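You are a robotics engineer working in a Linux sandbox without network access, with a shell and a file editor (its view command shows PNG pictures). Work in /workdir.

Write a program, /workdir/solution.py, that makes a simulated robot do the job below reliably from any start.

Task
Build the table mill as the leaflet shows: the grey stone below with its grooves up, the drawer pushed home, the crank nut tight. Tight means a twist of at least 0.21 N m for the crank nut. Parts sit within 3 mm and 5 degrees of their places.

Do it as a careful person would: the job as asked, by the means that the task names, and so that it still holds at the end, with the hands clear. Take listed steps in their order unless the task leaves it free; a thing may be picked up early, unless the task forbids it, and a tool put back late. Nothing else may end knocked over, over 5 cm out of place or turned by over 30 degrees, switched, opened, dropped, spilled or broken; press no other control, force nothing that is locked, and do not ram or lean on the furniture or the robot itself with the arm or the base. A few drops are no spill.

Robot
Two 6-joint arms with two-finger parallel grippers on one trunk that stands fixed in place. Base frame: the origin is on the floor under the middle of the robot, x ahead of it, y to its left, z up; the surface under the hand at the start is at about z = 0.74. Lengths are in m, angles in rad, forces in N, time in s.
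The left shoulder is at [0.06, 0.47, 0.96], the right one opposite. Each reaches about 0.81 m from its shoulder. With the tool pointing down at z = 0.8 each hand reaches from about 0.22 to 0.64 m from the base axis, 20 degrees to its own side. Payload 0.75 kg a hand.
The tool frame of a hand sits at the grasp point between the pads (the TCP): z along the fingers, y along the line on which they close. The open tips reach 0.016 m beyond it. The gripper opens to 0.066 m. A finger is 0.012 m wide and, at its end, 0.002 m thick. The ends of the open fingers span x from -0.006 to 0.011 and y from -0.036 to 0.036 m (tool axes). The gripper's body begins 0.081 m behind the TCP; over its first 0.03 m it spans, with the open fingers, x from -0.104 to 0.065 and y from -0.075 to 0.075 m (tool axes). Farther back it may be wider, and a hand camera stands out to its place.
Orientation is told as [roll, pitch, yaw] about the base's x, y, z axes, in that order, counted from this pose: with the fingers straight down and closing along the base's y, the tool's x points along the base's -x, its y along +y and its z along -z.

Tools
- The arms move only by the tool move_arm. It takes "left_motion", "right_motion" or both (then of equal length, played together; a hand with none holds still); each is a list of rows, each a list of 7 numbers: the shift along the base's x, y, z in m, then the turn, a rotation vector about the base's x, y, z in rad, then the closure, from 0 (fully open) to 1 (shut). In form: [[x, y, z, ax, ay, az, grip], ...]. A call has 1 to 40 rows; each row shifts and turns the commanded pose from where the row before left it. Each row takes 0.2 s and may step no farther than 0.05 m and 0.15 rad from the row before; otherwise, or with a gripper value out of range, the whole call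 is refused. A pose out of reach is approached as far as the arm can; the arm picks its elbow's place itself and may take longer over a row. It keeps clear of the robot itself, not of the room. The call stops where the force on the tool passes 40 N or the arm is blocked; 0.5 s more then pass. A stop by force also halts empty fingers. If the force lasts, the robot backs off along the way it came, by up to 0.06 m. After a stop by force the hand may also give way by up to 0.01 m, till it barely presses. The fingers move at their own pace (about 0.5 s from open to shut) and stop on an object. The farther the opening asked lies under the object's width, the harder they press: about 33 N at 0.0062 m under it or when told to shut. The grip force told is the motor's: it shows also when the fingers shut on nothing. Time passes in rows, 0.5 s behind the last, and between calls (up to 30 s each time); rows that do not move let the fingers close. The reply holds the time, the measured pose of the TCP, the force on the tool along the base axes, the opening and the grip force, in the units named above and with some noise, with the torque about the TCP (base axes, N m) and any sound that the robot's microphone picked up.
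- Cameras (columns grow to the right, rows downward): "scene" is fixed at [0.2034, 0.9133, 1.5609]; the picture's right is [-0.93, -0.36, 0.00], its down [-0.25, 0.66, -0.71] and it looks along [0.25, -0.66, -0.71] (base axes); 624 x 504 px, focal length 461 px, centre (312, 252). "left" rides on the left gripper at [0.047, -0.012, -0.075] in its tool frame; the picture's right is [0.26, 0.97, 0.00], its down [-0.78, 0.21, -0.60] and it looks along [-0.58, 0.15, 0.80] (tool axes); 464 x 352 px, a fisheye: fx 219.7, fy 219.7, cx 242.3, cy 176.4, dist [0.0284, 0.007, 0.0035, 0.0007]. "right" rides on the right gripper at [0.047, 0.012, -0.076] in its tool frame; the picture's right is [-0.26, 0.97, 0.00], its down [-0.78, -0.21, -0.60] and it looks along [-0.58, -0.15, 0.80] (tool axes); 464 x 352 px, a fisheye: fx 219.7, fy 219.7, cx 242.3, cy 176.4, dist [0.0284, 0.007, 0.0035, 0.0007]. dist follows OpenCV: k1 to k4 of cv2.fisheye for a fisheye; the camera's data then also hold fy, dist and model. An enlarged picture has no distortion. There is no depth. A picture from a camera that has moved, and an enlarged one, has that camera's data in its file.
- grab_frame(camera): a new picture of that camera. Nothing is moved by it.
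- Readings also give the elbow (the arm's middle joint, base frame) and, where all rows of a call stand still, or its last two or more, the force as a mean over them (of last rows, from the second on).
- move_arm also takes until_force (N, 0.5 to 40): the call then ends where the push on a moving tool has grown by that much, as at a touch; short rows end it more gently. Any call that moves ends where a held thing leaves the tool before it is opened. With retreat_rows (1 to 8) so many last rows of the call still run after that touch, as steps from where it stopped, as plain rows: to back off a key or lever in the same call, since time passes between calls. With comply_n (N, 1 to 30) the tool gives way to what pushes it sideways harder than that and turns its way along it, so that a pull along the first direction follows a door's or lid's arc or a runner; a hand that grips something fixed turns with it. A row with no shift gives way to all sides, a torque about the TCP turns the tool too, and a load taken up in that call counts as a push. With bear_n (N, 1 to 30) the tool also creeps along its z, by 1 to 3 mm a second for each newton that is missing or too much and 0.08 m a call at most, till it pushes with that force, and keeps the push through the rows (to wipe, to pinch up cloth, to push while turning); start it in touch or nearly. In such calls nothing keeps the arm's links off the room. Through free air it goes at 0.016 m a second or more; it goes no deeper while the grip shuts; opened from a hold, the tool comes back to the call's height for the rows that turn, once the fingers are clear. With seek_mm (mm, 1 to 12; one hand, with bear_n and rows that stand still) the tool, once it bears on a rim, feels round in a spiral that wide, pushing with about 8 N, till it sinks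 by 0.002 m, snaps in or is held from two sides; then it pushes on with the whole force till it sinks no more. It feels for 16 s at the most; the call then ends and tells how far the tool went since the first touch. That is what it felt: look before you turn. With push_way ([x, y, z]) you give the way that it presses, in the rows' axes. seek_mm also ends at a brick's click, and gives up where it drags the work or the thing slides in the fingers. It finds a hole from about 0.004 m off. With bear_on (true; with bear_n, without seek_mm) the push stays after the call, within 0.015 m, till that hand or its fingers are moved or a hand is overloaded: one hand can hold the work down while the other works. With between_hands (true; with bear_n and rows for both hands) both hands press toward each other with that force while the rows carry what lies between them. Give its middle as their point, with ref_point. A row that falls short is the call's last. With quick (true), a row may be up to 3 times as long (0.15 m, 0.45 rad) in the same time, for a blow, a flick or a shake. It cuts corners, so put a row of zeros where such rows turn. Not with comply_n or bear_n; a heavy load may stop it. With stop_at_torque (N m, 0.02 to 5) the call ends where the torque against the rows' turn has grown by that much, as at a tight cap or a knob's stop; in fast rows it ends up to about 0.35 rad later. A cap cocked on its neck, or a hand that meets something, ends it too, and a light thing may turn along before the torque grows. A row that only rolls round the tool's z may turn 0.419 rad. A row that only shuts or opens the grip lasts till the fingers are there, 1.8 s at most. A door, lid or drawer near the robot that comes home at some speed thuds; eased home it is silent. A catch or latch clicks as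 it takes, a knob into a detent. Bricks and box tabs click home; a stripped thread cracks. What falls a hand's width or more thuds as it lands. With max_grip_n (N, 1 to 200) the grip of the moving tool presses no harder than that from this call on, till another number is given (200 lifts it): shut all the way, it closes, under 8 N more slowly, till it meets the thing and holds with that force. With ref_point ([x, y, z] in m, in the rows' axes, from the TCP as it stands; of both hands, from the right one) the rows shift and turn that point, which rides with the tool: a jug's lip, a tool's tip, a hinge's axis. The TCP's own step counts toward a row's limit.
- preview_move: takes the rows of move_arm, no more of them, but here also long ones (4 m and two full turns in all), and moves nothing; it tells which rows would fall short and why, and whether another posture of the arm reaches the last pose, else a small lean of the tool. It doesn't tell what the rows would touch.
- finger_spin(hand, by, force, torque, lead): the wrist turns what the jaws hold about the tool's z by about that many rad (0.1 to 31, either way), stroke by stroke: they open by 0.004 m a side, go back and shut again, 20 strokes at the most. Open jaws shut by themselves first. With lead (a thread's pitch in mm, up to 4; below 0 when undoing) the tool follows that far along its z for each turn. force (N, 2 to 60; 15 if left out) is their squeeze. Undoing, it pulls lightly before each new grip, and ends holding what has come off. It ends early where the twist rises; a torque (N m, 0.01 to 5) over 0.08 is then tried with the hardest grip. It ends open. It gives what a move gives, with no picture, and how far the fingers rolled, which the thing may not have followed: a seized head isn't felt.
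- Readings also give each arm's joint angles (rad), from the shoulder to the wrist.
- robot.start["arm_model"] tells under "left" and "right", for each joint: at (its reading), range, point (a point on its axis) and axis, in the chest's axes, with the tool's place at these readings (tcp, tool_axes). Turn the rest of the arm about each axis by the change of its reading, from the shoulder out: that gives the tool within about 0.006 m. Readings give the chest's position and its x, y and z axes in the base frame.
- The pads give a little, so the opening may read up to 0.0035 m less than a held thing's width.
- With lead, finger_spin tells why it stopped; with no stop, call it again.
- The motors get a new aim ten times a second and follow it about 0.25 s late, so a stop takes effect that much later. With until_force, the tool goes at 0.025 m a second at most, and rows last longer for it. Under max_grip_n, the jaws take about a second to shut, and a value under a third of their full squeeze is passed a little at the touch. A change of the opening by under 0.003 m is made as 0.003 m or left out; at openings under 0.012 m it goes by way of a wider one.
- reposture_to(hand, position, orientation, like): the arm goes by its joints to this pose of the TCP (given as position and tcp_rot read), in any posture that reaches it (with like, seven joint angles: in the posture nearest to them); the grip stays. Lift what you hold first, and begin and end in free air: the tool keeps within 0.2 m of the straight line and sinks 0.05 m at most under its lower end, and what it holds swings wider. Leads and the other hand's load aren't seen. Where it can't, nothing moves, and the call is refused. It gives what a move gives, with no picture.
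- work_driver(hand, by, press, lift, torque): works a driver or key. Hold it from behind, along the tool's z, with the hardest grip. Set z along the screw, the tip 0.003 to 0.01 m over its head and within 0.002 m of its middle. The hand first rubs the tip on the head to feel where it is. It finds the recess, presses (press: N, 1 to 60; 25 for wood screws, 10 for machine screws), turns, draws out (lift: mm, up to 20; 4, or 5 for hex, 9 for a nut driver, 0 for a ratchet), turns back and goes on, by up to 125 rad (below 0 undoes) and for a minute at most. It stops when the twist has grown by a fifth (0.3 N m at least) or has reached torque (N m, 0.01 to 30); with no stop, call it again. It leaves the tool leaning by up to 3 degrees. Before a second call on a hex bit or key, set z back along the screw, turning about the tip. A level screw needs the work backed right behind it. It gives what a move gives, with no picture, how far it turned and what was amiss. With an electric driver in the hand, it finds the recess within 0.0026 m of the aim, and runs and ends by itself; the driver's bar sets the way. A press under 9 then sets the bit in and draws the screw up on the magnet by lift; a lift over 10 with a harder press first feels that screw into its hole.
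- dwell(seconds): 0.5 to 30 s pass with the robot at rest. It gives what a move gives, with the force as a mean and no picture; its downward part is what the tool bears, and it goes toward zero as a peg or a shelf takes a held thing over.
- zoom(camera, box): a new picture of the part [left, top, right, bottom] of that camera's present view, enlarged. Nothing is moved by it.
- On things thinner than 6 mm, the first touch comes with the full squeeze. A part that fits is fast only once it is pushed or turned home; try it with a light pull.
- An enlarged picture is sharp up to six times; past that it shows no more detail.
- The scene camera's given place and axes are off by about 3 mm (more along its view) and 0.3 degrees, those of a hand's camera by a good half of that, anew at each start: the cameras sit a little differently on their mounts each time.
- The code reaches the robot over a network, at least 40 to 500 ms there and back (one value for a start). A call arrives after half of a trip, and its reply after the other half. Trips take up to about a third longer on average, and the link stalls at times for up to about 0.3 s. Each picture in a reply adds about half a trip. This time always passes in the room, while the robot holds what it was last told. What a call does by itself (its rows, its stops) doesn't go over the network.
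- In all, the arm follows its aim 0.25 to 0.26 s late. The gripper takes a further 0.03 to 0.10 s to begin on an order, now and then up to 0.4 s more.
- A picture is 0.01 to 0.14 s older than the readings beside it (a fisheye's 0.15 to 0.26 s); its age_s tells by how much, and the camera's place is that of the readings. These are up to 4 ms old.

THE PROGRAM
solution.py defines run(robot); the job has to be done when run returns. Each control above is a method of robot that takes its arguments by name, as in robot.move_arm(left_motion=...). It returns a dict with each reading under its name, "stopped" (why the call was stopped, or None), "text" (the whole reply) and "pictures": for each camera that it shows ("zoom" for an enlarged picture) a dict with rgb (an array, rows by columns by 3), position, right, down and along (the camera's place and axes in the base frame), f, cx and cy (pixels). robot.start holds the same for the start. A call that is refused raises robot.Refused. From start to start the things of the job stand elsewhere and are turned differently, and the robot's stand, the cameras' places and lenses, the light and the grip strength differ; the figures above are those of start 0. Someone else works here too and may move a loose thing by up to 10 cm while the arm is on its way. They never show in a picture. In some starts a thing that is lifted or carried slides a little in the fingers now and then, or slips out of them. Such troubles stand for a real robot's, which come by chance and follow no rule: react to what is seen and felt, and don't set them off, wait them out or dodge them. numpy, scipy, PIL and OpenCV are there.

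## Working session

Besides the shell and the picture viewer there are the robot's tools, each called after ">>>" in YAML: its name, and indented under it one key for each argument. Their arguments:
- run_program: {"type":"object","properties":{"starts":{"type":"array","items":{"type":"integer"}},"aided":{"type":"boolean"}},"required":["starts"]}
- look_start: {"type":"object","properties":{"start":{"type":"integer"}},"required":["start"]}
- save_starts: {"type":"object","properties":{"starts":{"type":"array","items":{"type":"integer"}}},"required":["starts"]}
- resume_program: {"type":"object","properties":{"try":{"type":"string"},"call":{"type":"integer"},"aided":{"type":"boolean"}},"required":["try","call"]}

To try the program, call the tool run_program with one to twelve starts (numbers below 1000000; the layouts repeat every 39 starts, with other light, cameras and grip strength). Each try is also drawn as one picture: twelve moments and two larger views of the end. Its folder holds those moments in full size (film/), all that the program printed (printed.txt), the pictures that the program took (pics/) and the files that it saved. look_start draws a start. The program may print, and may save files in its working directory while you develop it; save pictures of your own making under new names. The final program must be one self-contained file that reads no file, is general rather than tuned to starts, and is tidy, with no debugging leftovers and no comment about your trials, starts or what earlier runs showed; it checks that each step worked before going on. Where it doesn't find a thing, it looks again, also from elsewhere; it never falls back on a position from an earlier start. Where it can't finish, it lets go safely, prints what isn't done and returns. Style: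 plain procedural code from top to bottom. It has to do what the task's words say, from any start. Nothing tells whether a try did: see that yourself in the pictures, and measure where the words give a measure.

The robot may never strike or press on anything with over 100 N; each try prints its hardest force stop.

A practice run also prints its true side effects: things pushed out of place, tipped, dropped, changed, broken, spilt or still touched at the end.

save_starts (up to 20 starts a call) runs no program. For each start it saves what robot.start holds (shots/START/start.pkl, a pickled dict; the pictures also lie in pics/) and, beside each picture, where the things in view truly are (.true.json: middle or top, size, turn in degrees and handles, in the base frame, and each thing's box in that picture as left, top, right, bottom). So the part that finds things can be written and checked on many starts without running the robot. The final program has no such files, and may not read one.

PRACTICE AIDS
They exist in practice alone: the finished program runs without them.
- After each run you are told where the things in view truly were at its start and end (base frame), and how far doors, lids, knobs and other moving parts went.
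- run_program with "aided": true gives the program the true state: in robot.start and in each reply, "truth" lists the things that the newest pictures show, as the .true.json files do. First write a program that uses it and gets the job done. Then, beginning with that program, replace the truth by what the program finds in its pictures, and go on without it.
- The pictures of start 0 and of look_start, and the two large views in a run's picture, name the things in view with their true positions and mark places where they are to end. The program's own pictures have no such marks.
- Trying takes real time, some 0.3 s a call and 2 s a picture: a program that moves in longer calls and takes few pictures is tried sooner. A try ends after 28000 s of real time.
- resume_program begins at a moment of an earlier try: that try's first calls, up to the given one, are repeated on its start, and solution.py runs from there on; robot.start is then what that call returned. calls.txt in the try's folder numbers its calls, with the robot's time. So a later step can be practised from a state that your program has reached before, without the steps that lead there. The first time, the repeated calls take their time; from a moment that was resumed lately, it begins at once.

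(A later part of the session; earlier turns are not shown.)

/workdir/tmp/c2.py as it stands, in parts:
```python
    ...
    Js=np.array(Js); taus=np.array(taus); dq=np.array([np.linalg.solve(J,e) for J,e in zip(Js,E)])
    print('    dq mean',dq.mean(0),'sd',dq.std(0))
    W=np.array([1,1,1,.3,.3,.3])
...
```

```bash
cd /workdir; python3 - <<'E'
s=open('tmp/c2.py').read()
s=s[:s.index("    print('    dq mean'")]+'''
    def test(name,feat,sl,extra):
        A=np.concatenate([np.concatenate([Js[i][sl]*f[i] for f in feat]+[{'tool':D[i]['Tr'][:3,:3],'world':np.eye(3)}[e] for e in extra],1) for i in range(len(D))])
        x=np.linalg.solve(A.T@A+np.diag([1e-3 if sl.start==0 else 1e-2]*(A.shape[1])),A.T@(E[:,sl]).ravel()); r=(E[:,sl]-(A@x).reshape(-1,3))
        print('   ',name,'res',r.std(0),x)
    one=Q*0+1; P,W=slice(0,3),slice(3,6)
    test('rot',[one],W,[]); test('rot+tau',[one,taus],W,[]); test('pos',[one],P,[]); test('pos+tool',[one],P,['tool']);test('pos+w',[one],P,['tool','world']); test('pos+tau',[one,taus],P,['tool'])
'''
open('tmp/c3.py','w').write(s)
E
python3 tmp/c3.py
```

```text
7 left err mean [ -1.1  -0.    1.9 -26.8   4.1  19.7] sd [1.5 1.  1.3 4.  5.8 8.5]
    rot res [1.7 2.1 1.2] [  4.2   1.8   1.8 -21.9 -19.7 -13.3]
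    rot+tau res [1.7 2.1 1.2] [  4.1  -0.1  -0.1 -21.9 -19.7 -13.3   0.    0.1   0.8   1.1  -1.2  -2.3]
    pos res [0.9 0.9 0.7] [  3.9 -10.5  11.4 -17.  -12.9   0. ]
    pos+tool res [0.6 0.7 0.5] [  2.9  -2.8   6.5 -16.1  -8.    0.   -0.1   0.5  -2.6]
    pos+w res [0.4 0.4 0.5] [  2.6  -2.6   3.7 -15.5 -16.6   0.   -0.7   0.3  -1.2  -2.4   2.   -0.1]
    pos+tau res [0.6 0.7 0.5] [  3.   -4.4   4.9 -16.2  -8.2   0.    0.    0.1   0.7  -2.1 -13.9  -0.    0.    0.4  -2.7]
7 right err mean [ -1.3   0.4   2.6  38.9  21.7 -51.6] sd [2.  1.6 2.3 6.2 6.6 8.7]
    rot res [1.9 2.2 1.1] [-19.    2.3   2.3  30.1 -24.7  31. ]
    rot+tau res [1.4 1.6 1. ] [-18.8  -4.4  -4.4  29.6 -23.6  31.3   0.    0.3   2.6  -7.9  -4.4   2.2]
    pos res [0.7 1.6 1.2] [ -8.  -12.9  18.   37.6 -22.9   0. ]
    pos+tool res [0.5 0.8 0.8] [-10.5   1.3   3.   40.  -15.2   0.    1.2   1.5  -3.8]
    pos+w res [0.4 0.4 0.6] [-14.6   4.3   4.1  41.  -29.    0.    1.2   1.2  -0.4  -4.2  -1.6   4.1]
    pos+tau res [0.3 0.7 0.5] [-10.7  -3.8  29.1  41.2 -12.    0.    0.    0.6  -5.8   1.1 -14.4  -0.    1.3   1.4  -3.8]
22 left err mean [  0.    0.3   2.  -14.6   7.2  -1.6] sd [0.9 0.7 1.  2.2 5.5 2.1]
    rot res [3.  2.  2.2] [ -5.2  -2.3  -2.3 -16.5   0.7  -1. ]
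    rot+tau res [2.3 2.  2.1] [ -5.2  -4.2  -4.2 -16.5   0.5  -1.1   0.    0.    0.8   6.7   2.3  13. ]
    pos res [0.8 0.6 1. ] [ 1.9 -4.4  0.4 -5.  -1.   0. ]
    pos+tool res [0.4 0.6 0.9] [ 0.8 -1.5 -3.1 -3.7  1.2  0.   0.6  0.6 -0.7]
    pos+w res [0.5 0.5 0.8] [ 0.1 -3.7 -3.7 -4.1  6.8  0.   0.6  0.6 -2.1  1.3 -0.5 -2.4]
    pos+tau res [0.4 0.6 0.8] [ 0.6  4.1  1.6 -3.5  3.7  0.   0.  -0.5 -1.7  1.9  3.2  0.   0.4  0.7 -1. ]
22 right err mean [  1.7  -5.8   3.   34.6  75.3 -72.8] sd [ 1.7  1.8  3.2  8.5  8.  14.5]
    rot res [1.7 1.2 1.4] [-16.4  -5.1  -5.1  58.2  30.2  57.9]
    rot+tau res [1.5 1.1 1.3] [-16.6  -7.9  -7.9  58.2  31.7  57.7   0.    0.3   0.7  -1.8  -5.8   4.6]
    pos res [0.7 0.6 0.8] [-24.4  -5.5  -2.2  55.2  23.2  -0. ]
    pos+tool res [0.4 0.5 0.6] [-23.4   0.1  -8.9  54.4  26.8   0.    0.7  -0.4  -1.4]
    pos+w res [0.4 0.3 0.6] [-18.8   1.4  -6.4  53.9  28.1   0.    1.    0.1  -1.3   2.9  -1.    2. ]
    pos+tau res [0.4 0.5 0.6] [-23.5  -3.   -2.7  54.5  25.3   0.    0.    0.2  -1.3   0.7   3.8  -0.    0.7  -0.4  -1. ]
5 left err mean [ -5.5  -3.3   4.6 -87.2 -14.7  48.8] sd [ 5.1  5.1  3.8 23.1 23.2 28.8]
    rot res [5.9 5.4 3.6] [  8.6  -3.2  -3.2 -54.3 -71.7 -35. ]
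    rot+tau res [3.2 5.  3.8] [  8.7 -16.3 -16.3 -54.2 -72.9 -35.1   0.   -0.8   7.9  16.8   7.4   3.3]
    pos res [2.8 5.  2.8] [  1.4 -30.5  36.4 -43.3 -49.3   0. ]
    pos+tool res [2.  2.7 2. ] [  3.    2.9   4.7 -44.  -21.8   0.    2.9  -0.7  -9. ]
    pos+w res [0.7 0.6 1.2] [  5.6   0.9 -10.8 -40.  -63.3   0.   -0.4  -0.8  -2.7 -13.6   7.7  -2.6]
    pos+tau res [1.6 2.5 1.7] [  3.8  -6.  -14.4 -45.  -22.7   0.    0.    0.6   6.9  -2.8 -80.4  -0.    3.2  -1.1  -9.5]
5 right err mean [  3.3  -6.8  -0.3 -25.7  17.3  20.7] sd [2.  1.2 1.5 9.9 4.8 9.4]
    rot res [1.7 2.  1.9] [  1.1   2.9   2.9   6.1  29.  -21.4]
    rot+tau res [1.5 2.  1.9] [  1.1   1.9   1.9   6.2  28.4 -21.3   0.    0.4  -0.3   1.6   1.9  -9.6]
    pos res [0.7 1.3 1. ] [-13.5  -0.6  -2.7   3.5  24.   -0. ]
    pos+tool res [0.7 1.2 1. ] [-13.2  -3.9   1.1   3.1  22.2  -0.   -0.4  -0.2   0.8]
    pos+w res [0.5 0.5 0.9] [-2.7 -1.8  6.3  1.4 31.   0.   0.4  0.9 -0.4  7.5 -1.   2.9]
    pos+tau res [0.6 1.2 1. ] [-13.1  -3.4  11.6   2.3  18.8  -0.    0.    0.   -2.8  -6.6  13.2  -0.   -0.1  -0.1   0.8]
```

```bash
cd /workdir && ls -la . src dev tmp | head -120
```

```text
.:
total 48
drwxr-xr-x  9 agent agent 4096 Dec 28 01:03 .
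drwxr-xr-x 22 root  root  4096 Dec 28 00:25 ..
drwxr-xr-x  2 agent agent 4096 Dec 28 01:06 dev
drwxr-xr-x  2 agent agent 4096 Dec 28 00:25 pics
drwxr-xr-x 20 agent agent 4096 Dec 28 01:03 runs
drwxr-xr-x 42 agent agent 4096 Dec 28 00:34 shots
-rw-r--r--  1 agent agent 4633 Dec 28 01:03 solution.py
drwxr-xr-x  2 agent agent 4096 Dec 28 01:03 src
drwxr-xr-x  3 agent agent 4096 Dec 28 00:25 start0
drwxr-xr-x  2 agent agent 4096 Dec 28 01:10 tmp

dev:
total 44
drwxr-xr-x 2 agent agent 4096 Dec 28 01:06 .
drwxr-xr-x 9 agent agent 4096 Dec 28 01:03 ..
-rw-r--r-- 1 agent agent 1475 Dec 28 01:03 e1.py
-rw-r--r-- 1 agent agent  115 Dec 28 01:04 env.py
-rw-r--r-- 1 agent agent 3158 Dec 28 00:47 lib0.py
-rw-r--r-- 1 agent agent 5320 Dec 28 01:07 models0.py
-rw-r--r-- 1 agent agent 2408 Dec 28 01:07 par.json
-rw-r--r-- 1 agent agent 4401 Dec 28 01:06 photo.py
-rw-r--r-- 1 agent agent 1183 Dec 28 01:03 tools.py

src:
total 28
drwxr-xr-x 2 agent agent  4096 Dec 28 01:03 .
drwxr-xr-x 9 agent agent  4096 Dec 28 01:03 ..
-rw-r--r-- 1 agent agent  4810 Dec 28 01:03 10_geom.py
-rw-r--r-- 1 agent agent 10249 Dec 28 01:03 30_vision.py

tmp:
total 24148
drwxr-xr-x 2 agent agent    4096 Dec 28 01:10 .
drwxr-xr-x 9 agent agent    4096 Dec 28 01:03 ..
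-rw-r--r-- 1 agent agent 1618561 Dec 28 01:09 a.png
-rw-r--r-- 1 agent agent  958258 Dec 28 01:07 b.png
-rw-r--r-- 1 agent agent 1743990 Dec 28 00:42 b0.png
-rw-r--r-- 1 agent agent 2148228 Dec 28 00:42 b1.png
-rw-r--r-- 1 agent agent    2366 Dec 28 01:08 c1.py
-rw-r--r-- 1 agent agent    1631 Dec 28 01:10 c2.py
-rw-r--r-- 1 agent agent    1535 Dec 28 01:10 c3.py
-rw-r--r-- 1 agent agent   77704 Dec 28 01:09 cal22.pkl
-rw-r--r-- 1 agent agent   77704 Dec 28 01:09 cal5.pkl
-rw-r--r-- 1 agent agent   77704 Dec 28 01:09 cal7.pkl
-rw-r--r-- 1 agent agent     994 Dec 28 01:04 g.py
-rw-r--r-- 1 agent agent 3110459 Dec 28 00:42 leaf.png
-rw-r--r-- 1 agent agent 4543167 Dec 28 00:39 leafR.png
-rw-r--r-- 1 agent agent  661676 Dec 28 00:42 leaf_s.png
-rw-r--r-- 1 agent agent 3131806 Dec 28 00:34 m0.png
-rw-r--r-- 1 agent agent 3143123 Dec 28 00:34 m1.png
-rw-r--r-- 1 agent agent 3323699 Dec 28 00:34 m2.png
-rw-r--r-- 1 agent agent     439 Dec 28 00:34 mont.py
-rw-r--r-- 1 agent agent     566 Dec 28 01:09 o1
-rw-r--r-- 1 agent agent     565 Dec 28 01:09 o2
-rw-r--r-- 1 agent agent     915 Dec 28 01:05 p1.py
-rw-r--r-- 1 agent agent    1645 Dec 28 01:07 p2.py
-rw-r--r-- 1 agent agent    1671 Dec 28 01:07 p3.py
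-rw-r--r-- 1 agent agent   27460 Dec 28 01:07 sc.pkl
-rw-r--r-- 1 agent agent     602 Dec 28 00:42 st.py
-rw-r--r-- 1 agent agent    1077 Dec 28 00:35 tab.py
-rw-r--r-- 1 agent agent    1813 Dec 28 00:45 tri.py
```

```bash
cd /workdir && cat src/10_geom.py src/30_vision.py
```

```text
import cv2
import numpy as np
from scipy.spatial.transform import Rotation

MM = 0.001
DEG = np.pi / 180
UP = np.array([0.0, 0.0, 1.0])


# ---------------------------------------------------------------- poses (4 x 4 matrices)

def rot(vector):
    return cv2.Rodrigues(np.asarray(vector, float))[0]


def rotvec(R):
    return Rotation.from_matrix(R).as_rotvec()


def rot_x(a):
    return rot([a, 0, 0])


def rot_y(a):
    return rot([0, a, 0])


def rot_z(a):
    return rot([0, 0, a])


def pose(p=(0, 0, 0), R=np.eye(3)):
    T = np.eye(4)
    T[:3, :3] = R
    T[:3, 3] = p
    return T


def inv(T):
    return pose(-T[:3, :3].T @ T[:3, 3], T[:3, :3].T)


def apply(T, points):
    return np.asarray(points) @ T[:3, :3].T + T[:3, 3]


def shifted(T, shift):
    return pose(T[:3, 3] + shift, T[:3, :3])


def twist(d, centre):
    """The motion that shifts by d[:3] and turns by d[3:] about centre."""
    R = rot(d[3:])
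    return pose(centre + d[:3] - R @ centre, R)


def difference(A, B):
    """Shift and turn that take pose B to pose A."""
    return np.r_[A[:3, 3] - B[:3, 3], rotvec(A[:3, :3] @ B[:3, :3].T)]


def norm(v):
    return np.linalg.norm(v, axis=-1)


def unit(v):
    return v / np.maximum(norm(v), 1e-12)[..., None]


def wrap(a, period=2 * np.pi):
    return (a + period / 2) % period - period / 2


def heading(v):
    return np.arctan2(v[1], v[0])


def lean(T):
    return np.arccos(np.clip(T[2, 2], -1, 1))


def turn_between(a, b):
    """The shortest turn that takes direction a to direction b."""
    axis = np.cross(a, b)
    return rot(unit(axis) * np.arctan2(norm(axis), a @ b))


# ---------------------------------------------------------------- solids (given in mm)

def skin(rings, paint, closed=False):
    """A solid from rings of points, each anticlockwise seen from above, listed from the bottom up."""
    rings = np.array(rings, float)
    m, n = rings.shape[:2]
    paints = [paint] * m if isinstance(paint, str) else paint
    i = np.arange(n)
    faces, colours = [], []
    for k in range(m if closed else m - 1):
        a, b = k * n + i, k * n + (i + 1) % n
        c, d = (k + 1) % m * n + (i + 1) % n, (k + 1) % m * n + i
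        faces += [np.c_[a, b, c], np.c_[a, c, d]]
        colours += [paints[k]] * 2 * n
    points = rings.reshape(-1, 3)
    if not closed:
        points = np.r_[points, [rings[0].mean(0), rings[-1].mean(0)]]
        top = (m - 1) * n
        faces += [np.c_[(i + 1) % n, i, i * 0 + m * n], np.c_[top + i, top + (i + 1) % n, i * 0 + m * n + 1]]
        colours += [paints[0]] * n + [paints[-1]] * n
    return points, np.concatenate(faces), colours


def lathe(profile, paint, n=24, at=(0, 0), hollow=False):
    """A turned solid from (radius, z) pairs; with few sides the radius is that of the flats."""
    a = (np.arange(n) + 0.5) * 2 * np.pi / n
    k = 1 / np.cos(np.pi / n) ** (1 if n <= 8 else 0.67)
    return skin([np.c_[at[0] + k * r * np.cos(a), at[1] + k * r * np.sin(a), a * 0 + z] for r, z in profile],
                paint, hollow)


def prism(outline, z0, z1, paint):
    return skin([[(x, y, z) for x, y in outline] for z in (z0, z1)], paint)


def rectangle(x0, x1, y0, y1, z, inset=0):
    return [(x0 + inset, y0 + inset, z), (x1 - inset, y0 + inset, z), (x1 - inset, y1 - inset, z),
            (x0 + inset, y1 - inset, z)]


def box(x0, x1, y0, y1, z0, z1, paint, bevel=0):
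    rings = [rectangle(x0, x1, y0, y1, z0), rectangle(x0, x1, y0, y1, z1 - bevel)]
    return skin(rings + ([rectangle(x0, x1, y0, y1, z1, bevel)] if bevel else []), paint)


def hole(x, y, z, r):
    """A hole is drawn as a dark spot."""
    return lathe([(r, z - 0.5), (r, z + 0.02)], 'dark', 16, (x, y))


def placed(solid, R=np.eye(3), shift=(0, 0, 0)):
    faces = solid[1] if np.linalg.det(R) > 0 else solid[1][:, ::-1]
    return solid[0] @ R.T + shift, faces, solid[2]


def mesh(*solids):
    """Joins solids and lists their edges with the faces on both sides."""
    first = np.cumsum([0] + [len(s[0]) for s in solids])
    V = np.concatenate([s[0] for s in solids]) * MM
    F = np.concatenate([s[1] + k for s, k in zip(solids, first)])
    paint = np.concatenate([s[2] for s in solids])
    area = np.cross(V[F[:, 1]] - V[F[:, 0]], V[F[:, 2]] - V[F[:, 0]]) / 2
    N = unit(area)
    ends = np.sort(F[:, [0, 1, 1, 2, 2, 0]].reshape(-1, 2), axis=1)
    order = np.lexsort(ends.T)
    sides = (order // 3).reshape(-1, 2)
    bend = (N[sides[:, 0]] * N[sides[:, 1]]).sum(1)
    drawn = (bend < np.cos(24 * DEG)) | (paint[sides[:, 0]] != paint[sides[:, 1]])
    keep = drawn | (bend < 0.9999)
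    centre = (V.min(0) + V.max(0)) / 2
    return dict(V=V, F=F, N=N, area=norm(area), paint=paint, E=ends[order[::2]][keep], sides=sides[keep],
                drawn=drawn[keep], centre=centre, radius=norm(V - centre).max())


# ---------------------------------------------------------------- pictures and rays

def picture(data):
    """A picture with its camera's pose and its colour gradients."""
    R = np.array([data['right'], data['down'], data['along']], float).T
    image = cv2.GaussianBlur(data['rgb'].astype(np.float32), (0, 0), 0.8)
    light = cv2.GaussianBlur(image.mean(2), (0, 0), 3)
    gain = (1 / (light + 30))[..., None] / 8
    valid = np.ones(light.shape, np.uint8)
    dist = data['dist'] if data.get('model') == 'fisheye' else None
    if dist is not None:
        v, u = np.indices(light.shape)
        valid = (np.hypot(u - data['cx'], v - data['cy']) < 1.08 * data['f']).astype(np.uint8)
    valid = cv2.erode(valid, np.ones((7, 7)), borderType=cv2.BORDER_CONSTANT, borderValue=0)
    return dict(T=pose(data['position'], Rotation.from_matrix(R).as_matrix()), f=data['f'], dist=dist, image=image,
                c=np.array([data['cx'], data['cy']]) - 0.5, valid=valid, gain=gain[..., 0] * 8,
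                gx=cv2.Sobel(image, -1, 1, 0) / 8, gy=cv2.Sobel(image, -1, 0, 1) / 8)


def project(pic, points):
    X = (points - pic['T'][:3, 3]) @ pic['T'][:3, :3]
    if pic['dist'] is None:
        return X[..., :2] / np.maximum(X[..., 2:], 1e-4) * pic['f'] + pic['c']
    r = np.maximum(np.hypot(X[..., 0], X[..., 1]), 1e-9)
    a = np.arctan2(r, X[..., 2])
    a = a * np.polyval(np.r_[pic['dist'][::-1], 1], a * a)
    return X[..., :2] * (a / r * pic['f'])[..., None] + pic['c']


def pixel(pic, layer, u):
    """The values of an array at the nearest pixels."""
    h, w = pic['valid'].shape
    return layer[np.clip(u[..., 1] + 0.5, 0, h - 1).astype(int), np.clip(u[..., 0] + 0.5, 0, w - 1).astype(int)]


def hidden(eye, points, bodies, slack=0.5 * MM):
    """Which points lie behind one of the bodies, (mesh, pose) pairs, as seen from eye."""
    out = np.zeros(len(points), bool)
    rays = points - eye
    length = norm(rays)
    rays = rays / length[:, None]
    for m, T in bodies:
        to = apply(T, m['centre']) - eye
        along = np.clip(rays @ to, 0, length)
        near = np.nonzero(~out & (norm(rays * along[:, None] - to) < m['radius']))[0]
        if len(near):
            corners = (apply(T, m['V']) - eye)[m['F']]
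            a, b, c = corners.transpose(1, 0, 2)
            walls = np.array([np.cross(b, c), np.cross(c, a), np.cross(a, b)])
            volume = (walls[0] * a).sum(1)
            front = volume < -1e-14
            walls = (walls[:, front] / volume[front, None]).astype(np.float32)
            ends = (rays[near] * (length[near, None] - slack)).astype(np.float32)
            u, v, w = ends @ walls[0].T, ends @ walls[1].T, ends @ walls[2].T
            out[near] = ((u >= 0) & (v >= 0) & (w >= 0) & (u + v + w > 1)).any(1)
    return out


def outline(pic, bodies, others=(), gap=3.0, most=700):
    """Points on the edges of the bodies that the picture shows, with the edges' directions."""
    eye = pic['T'][:3, 3]
    starts, ends = [], []
    for m, T in bodies:
        front = ((apply(inv(T), eye) - m['V'][m['F'][:, 0]]) * m['N']).sum(1)[m['sides']] > 0
        E = m['E'][(m['drawn'] & front.any(1)) | (front[:, 0] != front[:, 1])]
        starts.append(apply(T, m['V'][E[:, 0]]))
        ends.append(apply(T, m['V'][E[:, 1]]))
    a, b = np.concatenate(starts), np.concatenate(ends)
    total = np.r_[0, np.cumsum(norm(unit(a - eye) - unit(b - eye)) * pic['f'] + 1e-9)]
    at = np.arange(0.5, total[-1], max(gap, total[-1] / (5 * most)))
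    k = np.searchsorted(total, at) - 1
    points = a[k] + (b - a)[k] * ((at - total[k]) / (total[k + 1] - total[k]))[:, None]
    seen = np.nonzero(pixel(pic, pic['valid'], project(pic, points)))[0]
    seen = seen[~hidden(eye, points[seen], list(others) + list(bodies))]
    if len(seen) > most:
        seen = seen[np.linspace(0, len(seen) - 1, most).astype(int)]
    return points[seen], unit(b - a)[k[seen]]


def linearise(pic, points, along, centre):
    """Pixels, edge normals, and the pixels' change under a small motion about centre."""
    u = project(pic, points)
    J = np.stack([(project(pic, points + e * 1e-5) - u) / 1e-5 for e in np.eye(3)], -1)
    t = unit((J @ along[:, :, None])[..., 0])
    return u, np.c_[-t[:, 1], t[:, 0]], np.concatenate([J, np.cross((points - centre)[:, None], J)], -1)


def edge_peaks(pic, u, n, reach):
    """Offsets and strengths of the picture's edges along the normals."""
    s = np.arange(-reach - 1, reach + 2)
    at = (u[:, None] + s[:, None] * n[:, None]).astype(np.float32)
    gx, gy = [cv2.remap(pic[k], at, None, cv2.INTER_CUBIC, borderMode=cv2.BORDER_REPLICATE) for k in ('gx', 'gy')]
    nx, ny = n[:, 0, None, None], n[:, 1, None, None]
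    across, along = norm(gx * nx + gy * ny), norm(gy * nx - gx * ny)
    left, mid, right = across[:, :-2], across[:, 1:-1], across[:, 2:]
    peak = (mid > left) & (mid >= right)
    offset = s[1:-1] + np.where(peak, 0.5 * (left - right) / np.minimum(left - 2 * mid + right, -1e-6), 0)
    g = np.maximum(mid - 1.5 * along[:, 1:-1], 0) * pixel(pic, pic['gain'] * pic['valid'], at[:, 1:-1])
    return offset, peak * g * g / (g * g + 0.045 ** 2)


def edge_maps(pic, spread):
    """For eight edge directions, how near each pixel is to such an edge."""
    if spread not in pic:
        maps = []
        size = 2 * int(2 * spread) + 1
        for a in np.arange(8) * np.pi / 8:
            c, s = np.cos(a), np.sin(a)
            across, along = norm(pic['gx'] * c + pic['gy'] * s), norm(pic['gy'] * c - pic['gx'] * s)
            g = np.maximum(across - 1.2 * along, 0) * pic['gain'] * pic['valid']
            g = (g * g / (g * g + 0.05 ** 2)).astype(np.float32)
            wide = cv2.dilate(g, cv2.getStructuringElement(cv2.MORPH_ELLIPSE, (size // 2 | 1, size // 2 | 1)))
            wide = cv2.GaussianBlur(wide, (0, 0), spread / 2)
            maps.append((wide - 0.6 * cv2.GaussianBlur(wide, (0, 0), 3 * spread + 3)) * pic['valid'])
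        pic[spread] = np.array(maps)
    return pic[spread]


def edge_votes(pic, u, n, spread):
    """The edge maps' values at pixels u (..., points, 2) for edges with normals n."""
    maps = edge_maps(pic, spread)
    _, h, w = maps.shape
    k = np.round(np.arctan2(n[:, 1], n[:, 0]) / (np.pi / 8)).astype(int) % 8
    return maps[k, np.clip(u[..., 1] + 0.5, 0, h - 1).astype(int), np.clip(u[..., 0] + 0.5, 0, w - 1).astype(int)]


# ---------------------------------------------------------------- fitting models to pictures

def spread_of(shift, turn):
    """A prior as a matrix whose columns are standard deviations of the motion."""
    return np.diag(np.r_[np.broadcast_to(shift, 3), np.broadcast_to(turn, 3)].astype(float))


def rough_guesses(pic, bodies, others, centre, prior, count):
    """The likeliest motions of the bodies within the prior, by random search on the edge maps."""
    points, along = outline(pic, bodies, others, most=260)
    if len(points) < 12:
        return []
    u, n, J = linearise(pic, points, along, centre)
    J = (J @ prior).astype(np.float32)
    size, axes = np.linalg.eigh(np.einsum('nij,nik->jk', J, J) / len(u))
    size = np.sqrt(np.maximum(size, 1e-9))
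    if size.max() < 1.5:
        return []
    rng = np.random.default_rng(0)
    z = rng.normal(size=(2500, prior.shape[1])) * 1.2
    for spread in (5, 3, 3, 2, 2):
        at = u + (z.astype(np.float32) @ J.reshape(-1, J.shape[2]).T).reshape(len(z), -1, 2)
        z = z[np.argsort(0.002 * (z * z).sum(1) - edge_votes(pic, at, n, spread).mean(1))]
        best = []
        far = np.ones(len(z), bool)
        while far.any() and len(best) < 16:
            best.append(z[far.argmax()])
            far &= norm((z - best[-1]) @ axes * size) > spread
        best = np.array(best)
        noise = rng.normal(size=(70, *best.shape)) * np.minimum(0.4 * spread / size, 0.7) @ axes.T
        z = np.r_[best, (best + noise).reshape(-1, best.shape[1])]
    return list(best[:count])


def refine(pics, bodies, others, centre, prior, z, widths, most=700):
    """Draws the bodies' edges onto the pictures' edges. z is the motion in units of the prior."""
    fit = dict(motion=np.eye(4), score=0.0, count=0, support=0.0, info=np.zeros((6, 6)), z=z)
    for width in widths:
        motion = twist(prior @ z, centre)
        moved = [(m, motion @ T) for m, T in bodies]
        rows, offsets, strengths = [], [], []
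        for pic in pics:
            points, along = outline(pic, moved, others, most=most)
            if len(points):
                u, n, J = linearise(pic, points, along, apply(motion, centre))
                offset, strength = edge_peaks(pic, u, n, int(2.5 * width + 2))
                rows.append((n[:, None] @ J)[:, 0])
                offsets.append(offset)
                strengths.append(strength)
        if sum(map(len, rows)) < 8:
            return fit
        J, offset, strength = np.concatenate(rows), np.concatenate(offsets), np.concatenate(strengths)
        A = J @ prior
        step = np.zeros(len(z))
        for sigma in np.geomspace(width, max(0.6 * width, 0.6), 6):
            w = strength * np.exp(-0.5 * ((offset - (A @ step)[:, None]) / sigma) ** 2)
            total = w.sum(1)
            target = (w * offset).sum(1) / (total + 1e-9)
            weight = total / (total + 0.25) / (4 * sigma * sigma)
            H = A.T @ (A * weight[:, None]) + np.eye(len(z))
            step = np.linalg.solve(H, A.T @ (weight * target) - z)
        z = z + step
        match = (strength * np.exp(-0.5 * (offset - (A @ step)[:, None]) ** 2)).max(1)
        fit = dict(motion=twist(prior @ z, centre), score=match.mean(), count=len(J), support=match.sum(),
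                   info=J.T @ (J * weight[:, None]), z=z)
    return fit


def align(pics, bodies, others, centre, prior, tries=4):
    """The common motion of the bodies that makes them agree best with the pictures."""
    starts = [np.zeros(prior.shape[1])] + rough_guesses(pics[0], bodies, others, centre, prior, tries)
    fits = [refine(pics[:1], bodies, others, centre, prior, z, (2.5, 1.2), 300) for z in starts]
    best = max(fits, key=lambda f: f['score'] * f['count'] / (f['count'] + 15) - 0.002 * f['z'] @ f['z'])
    return refine(pics, bodies, others, centre, prior, best['z'], (2.0, 1.0))
```

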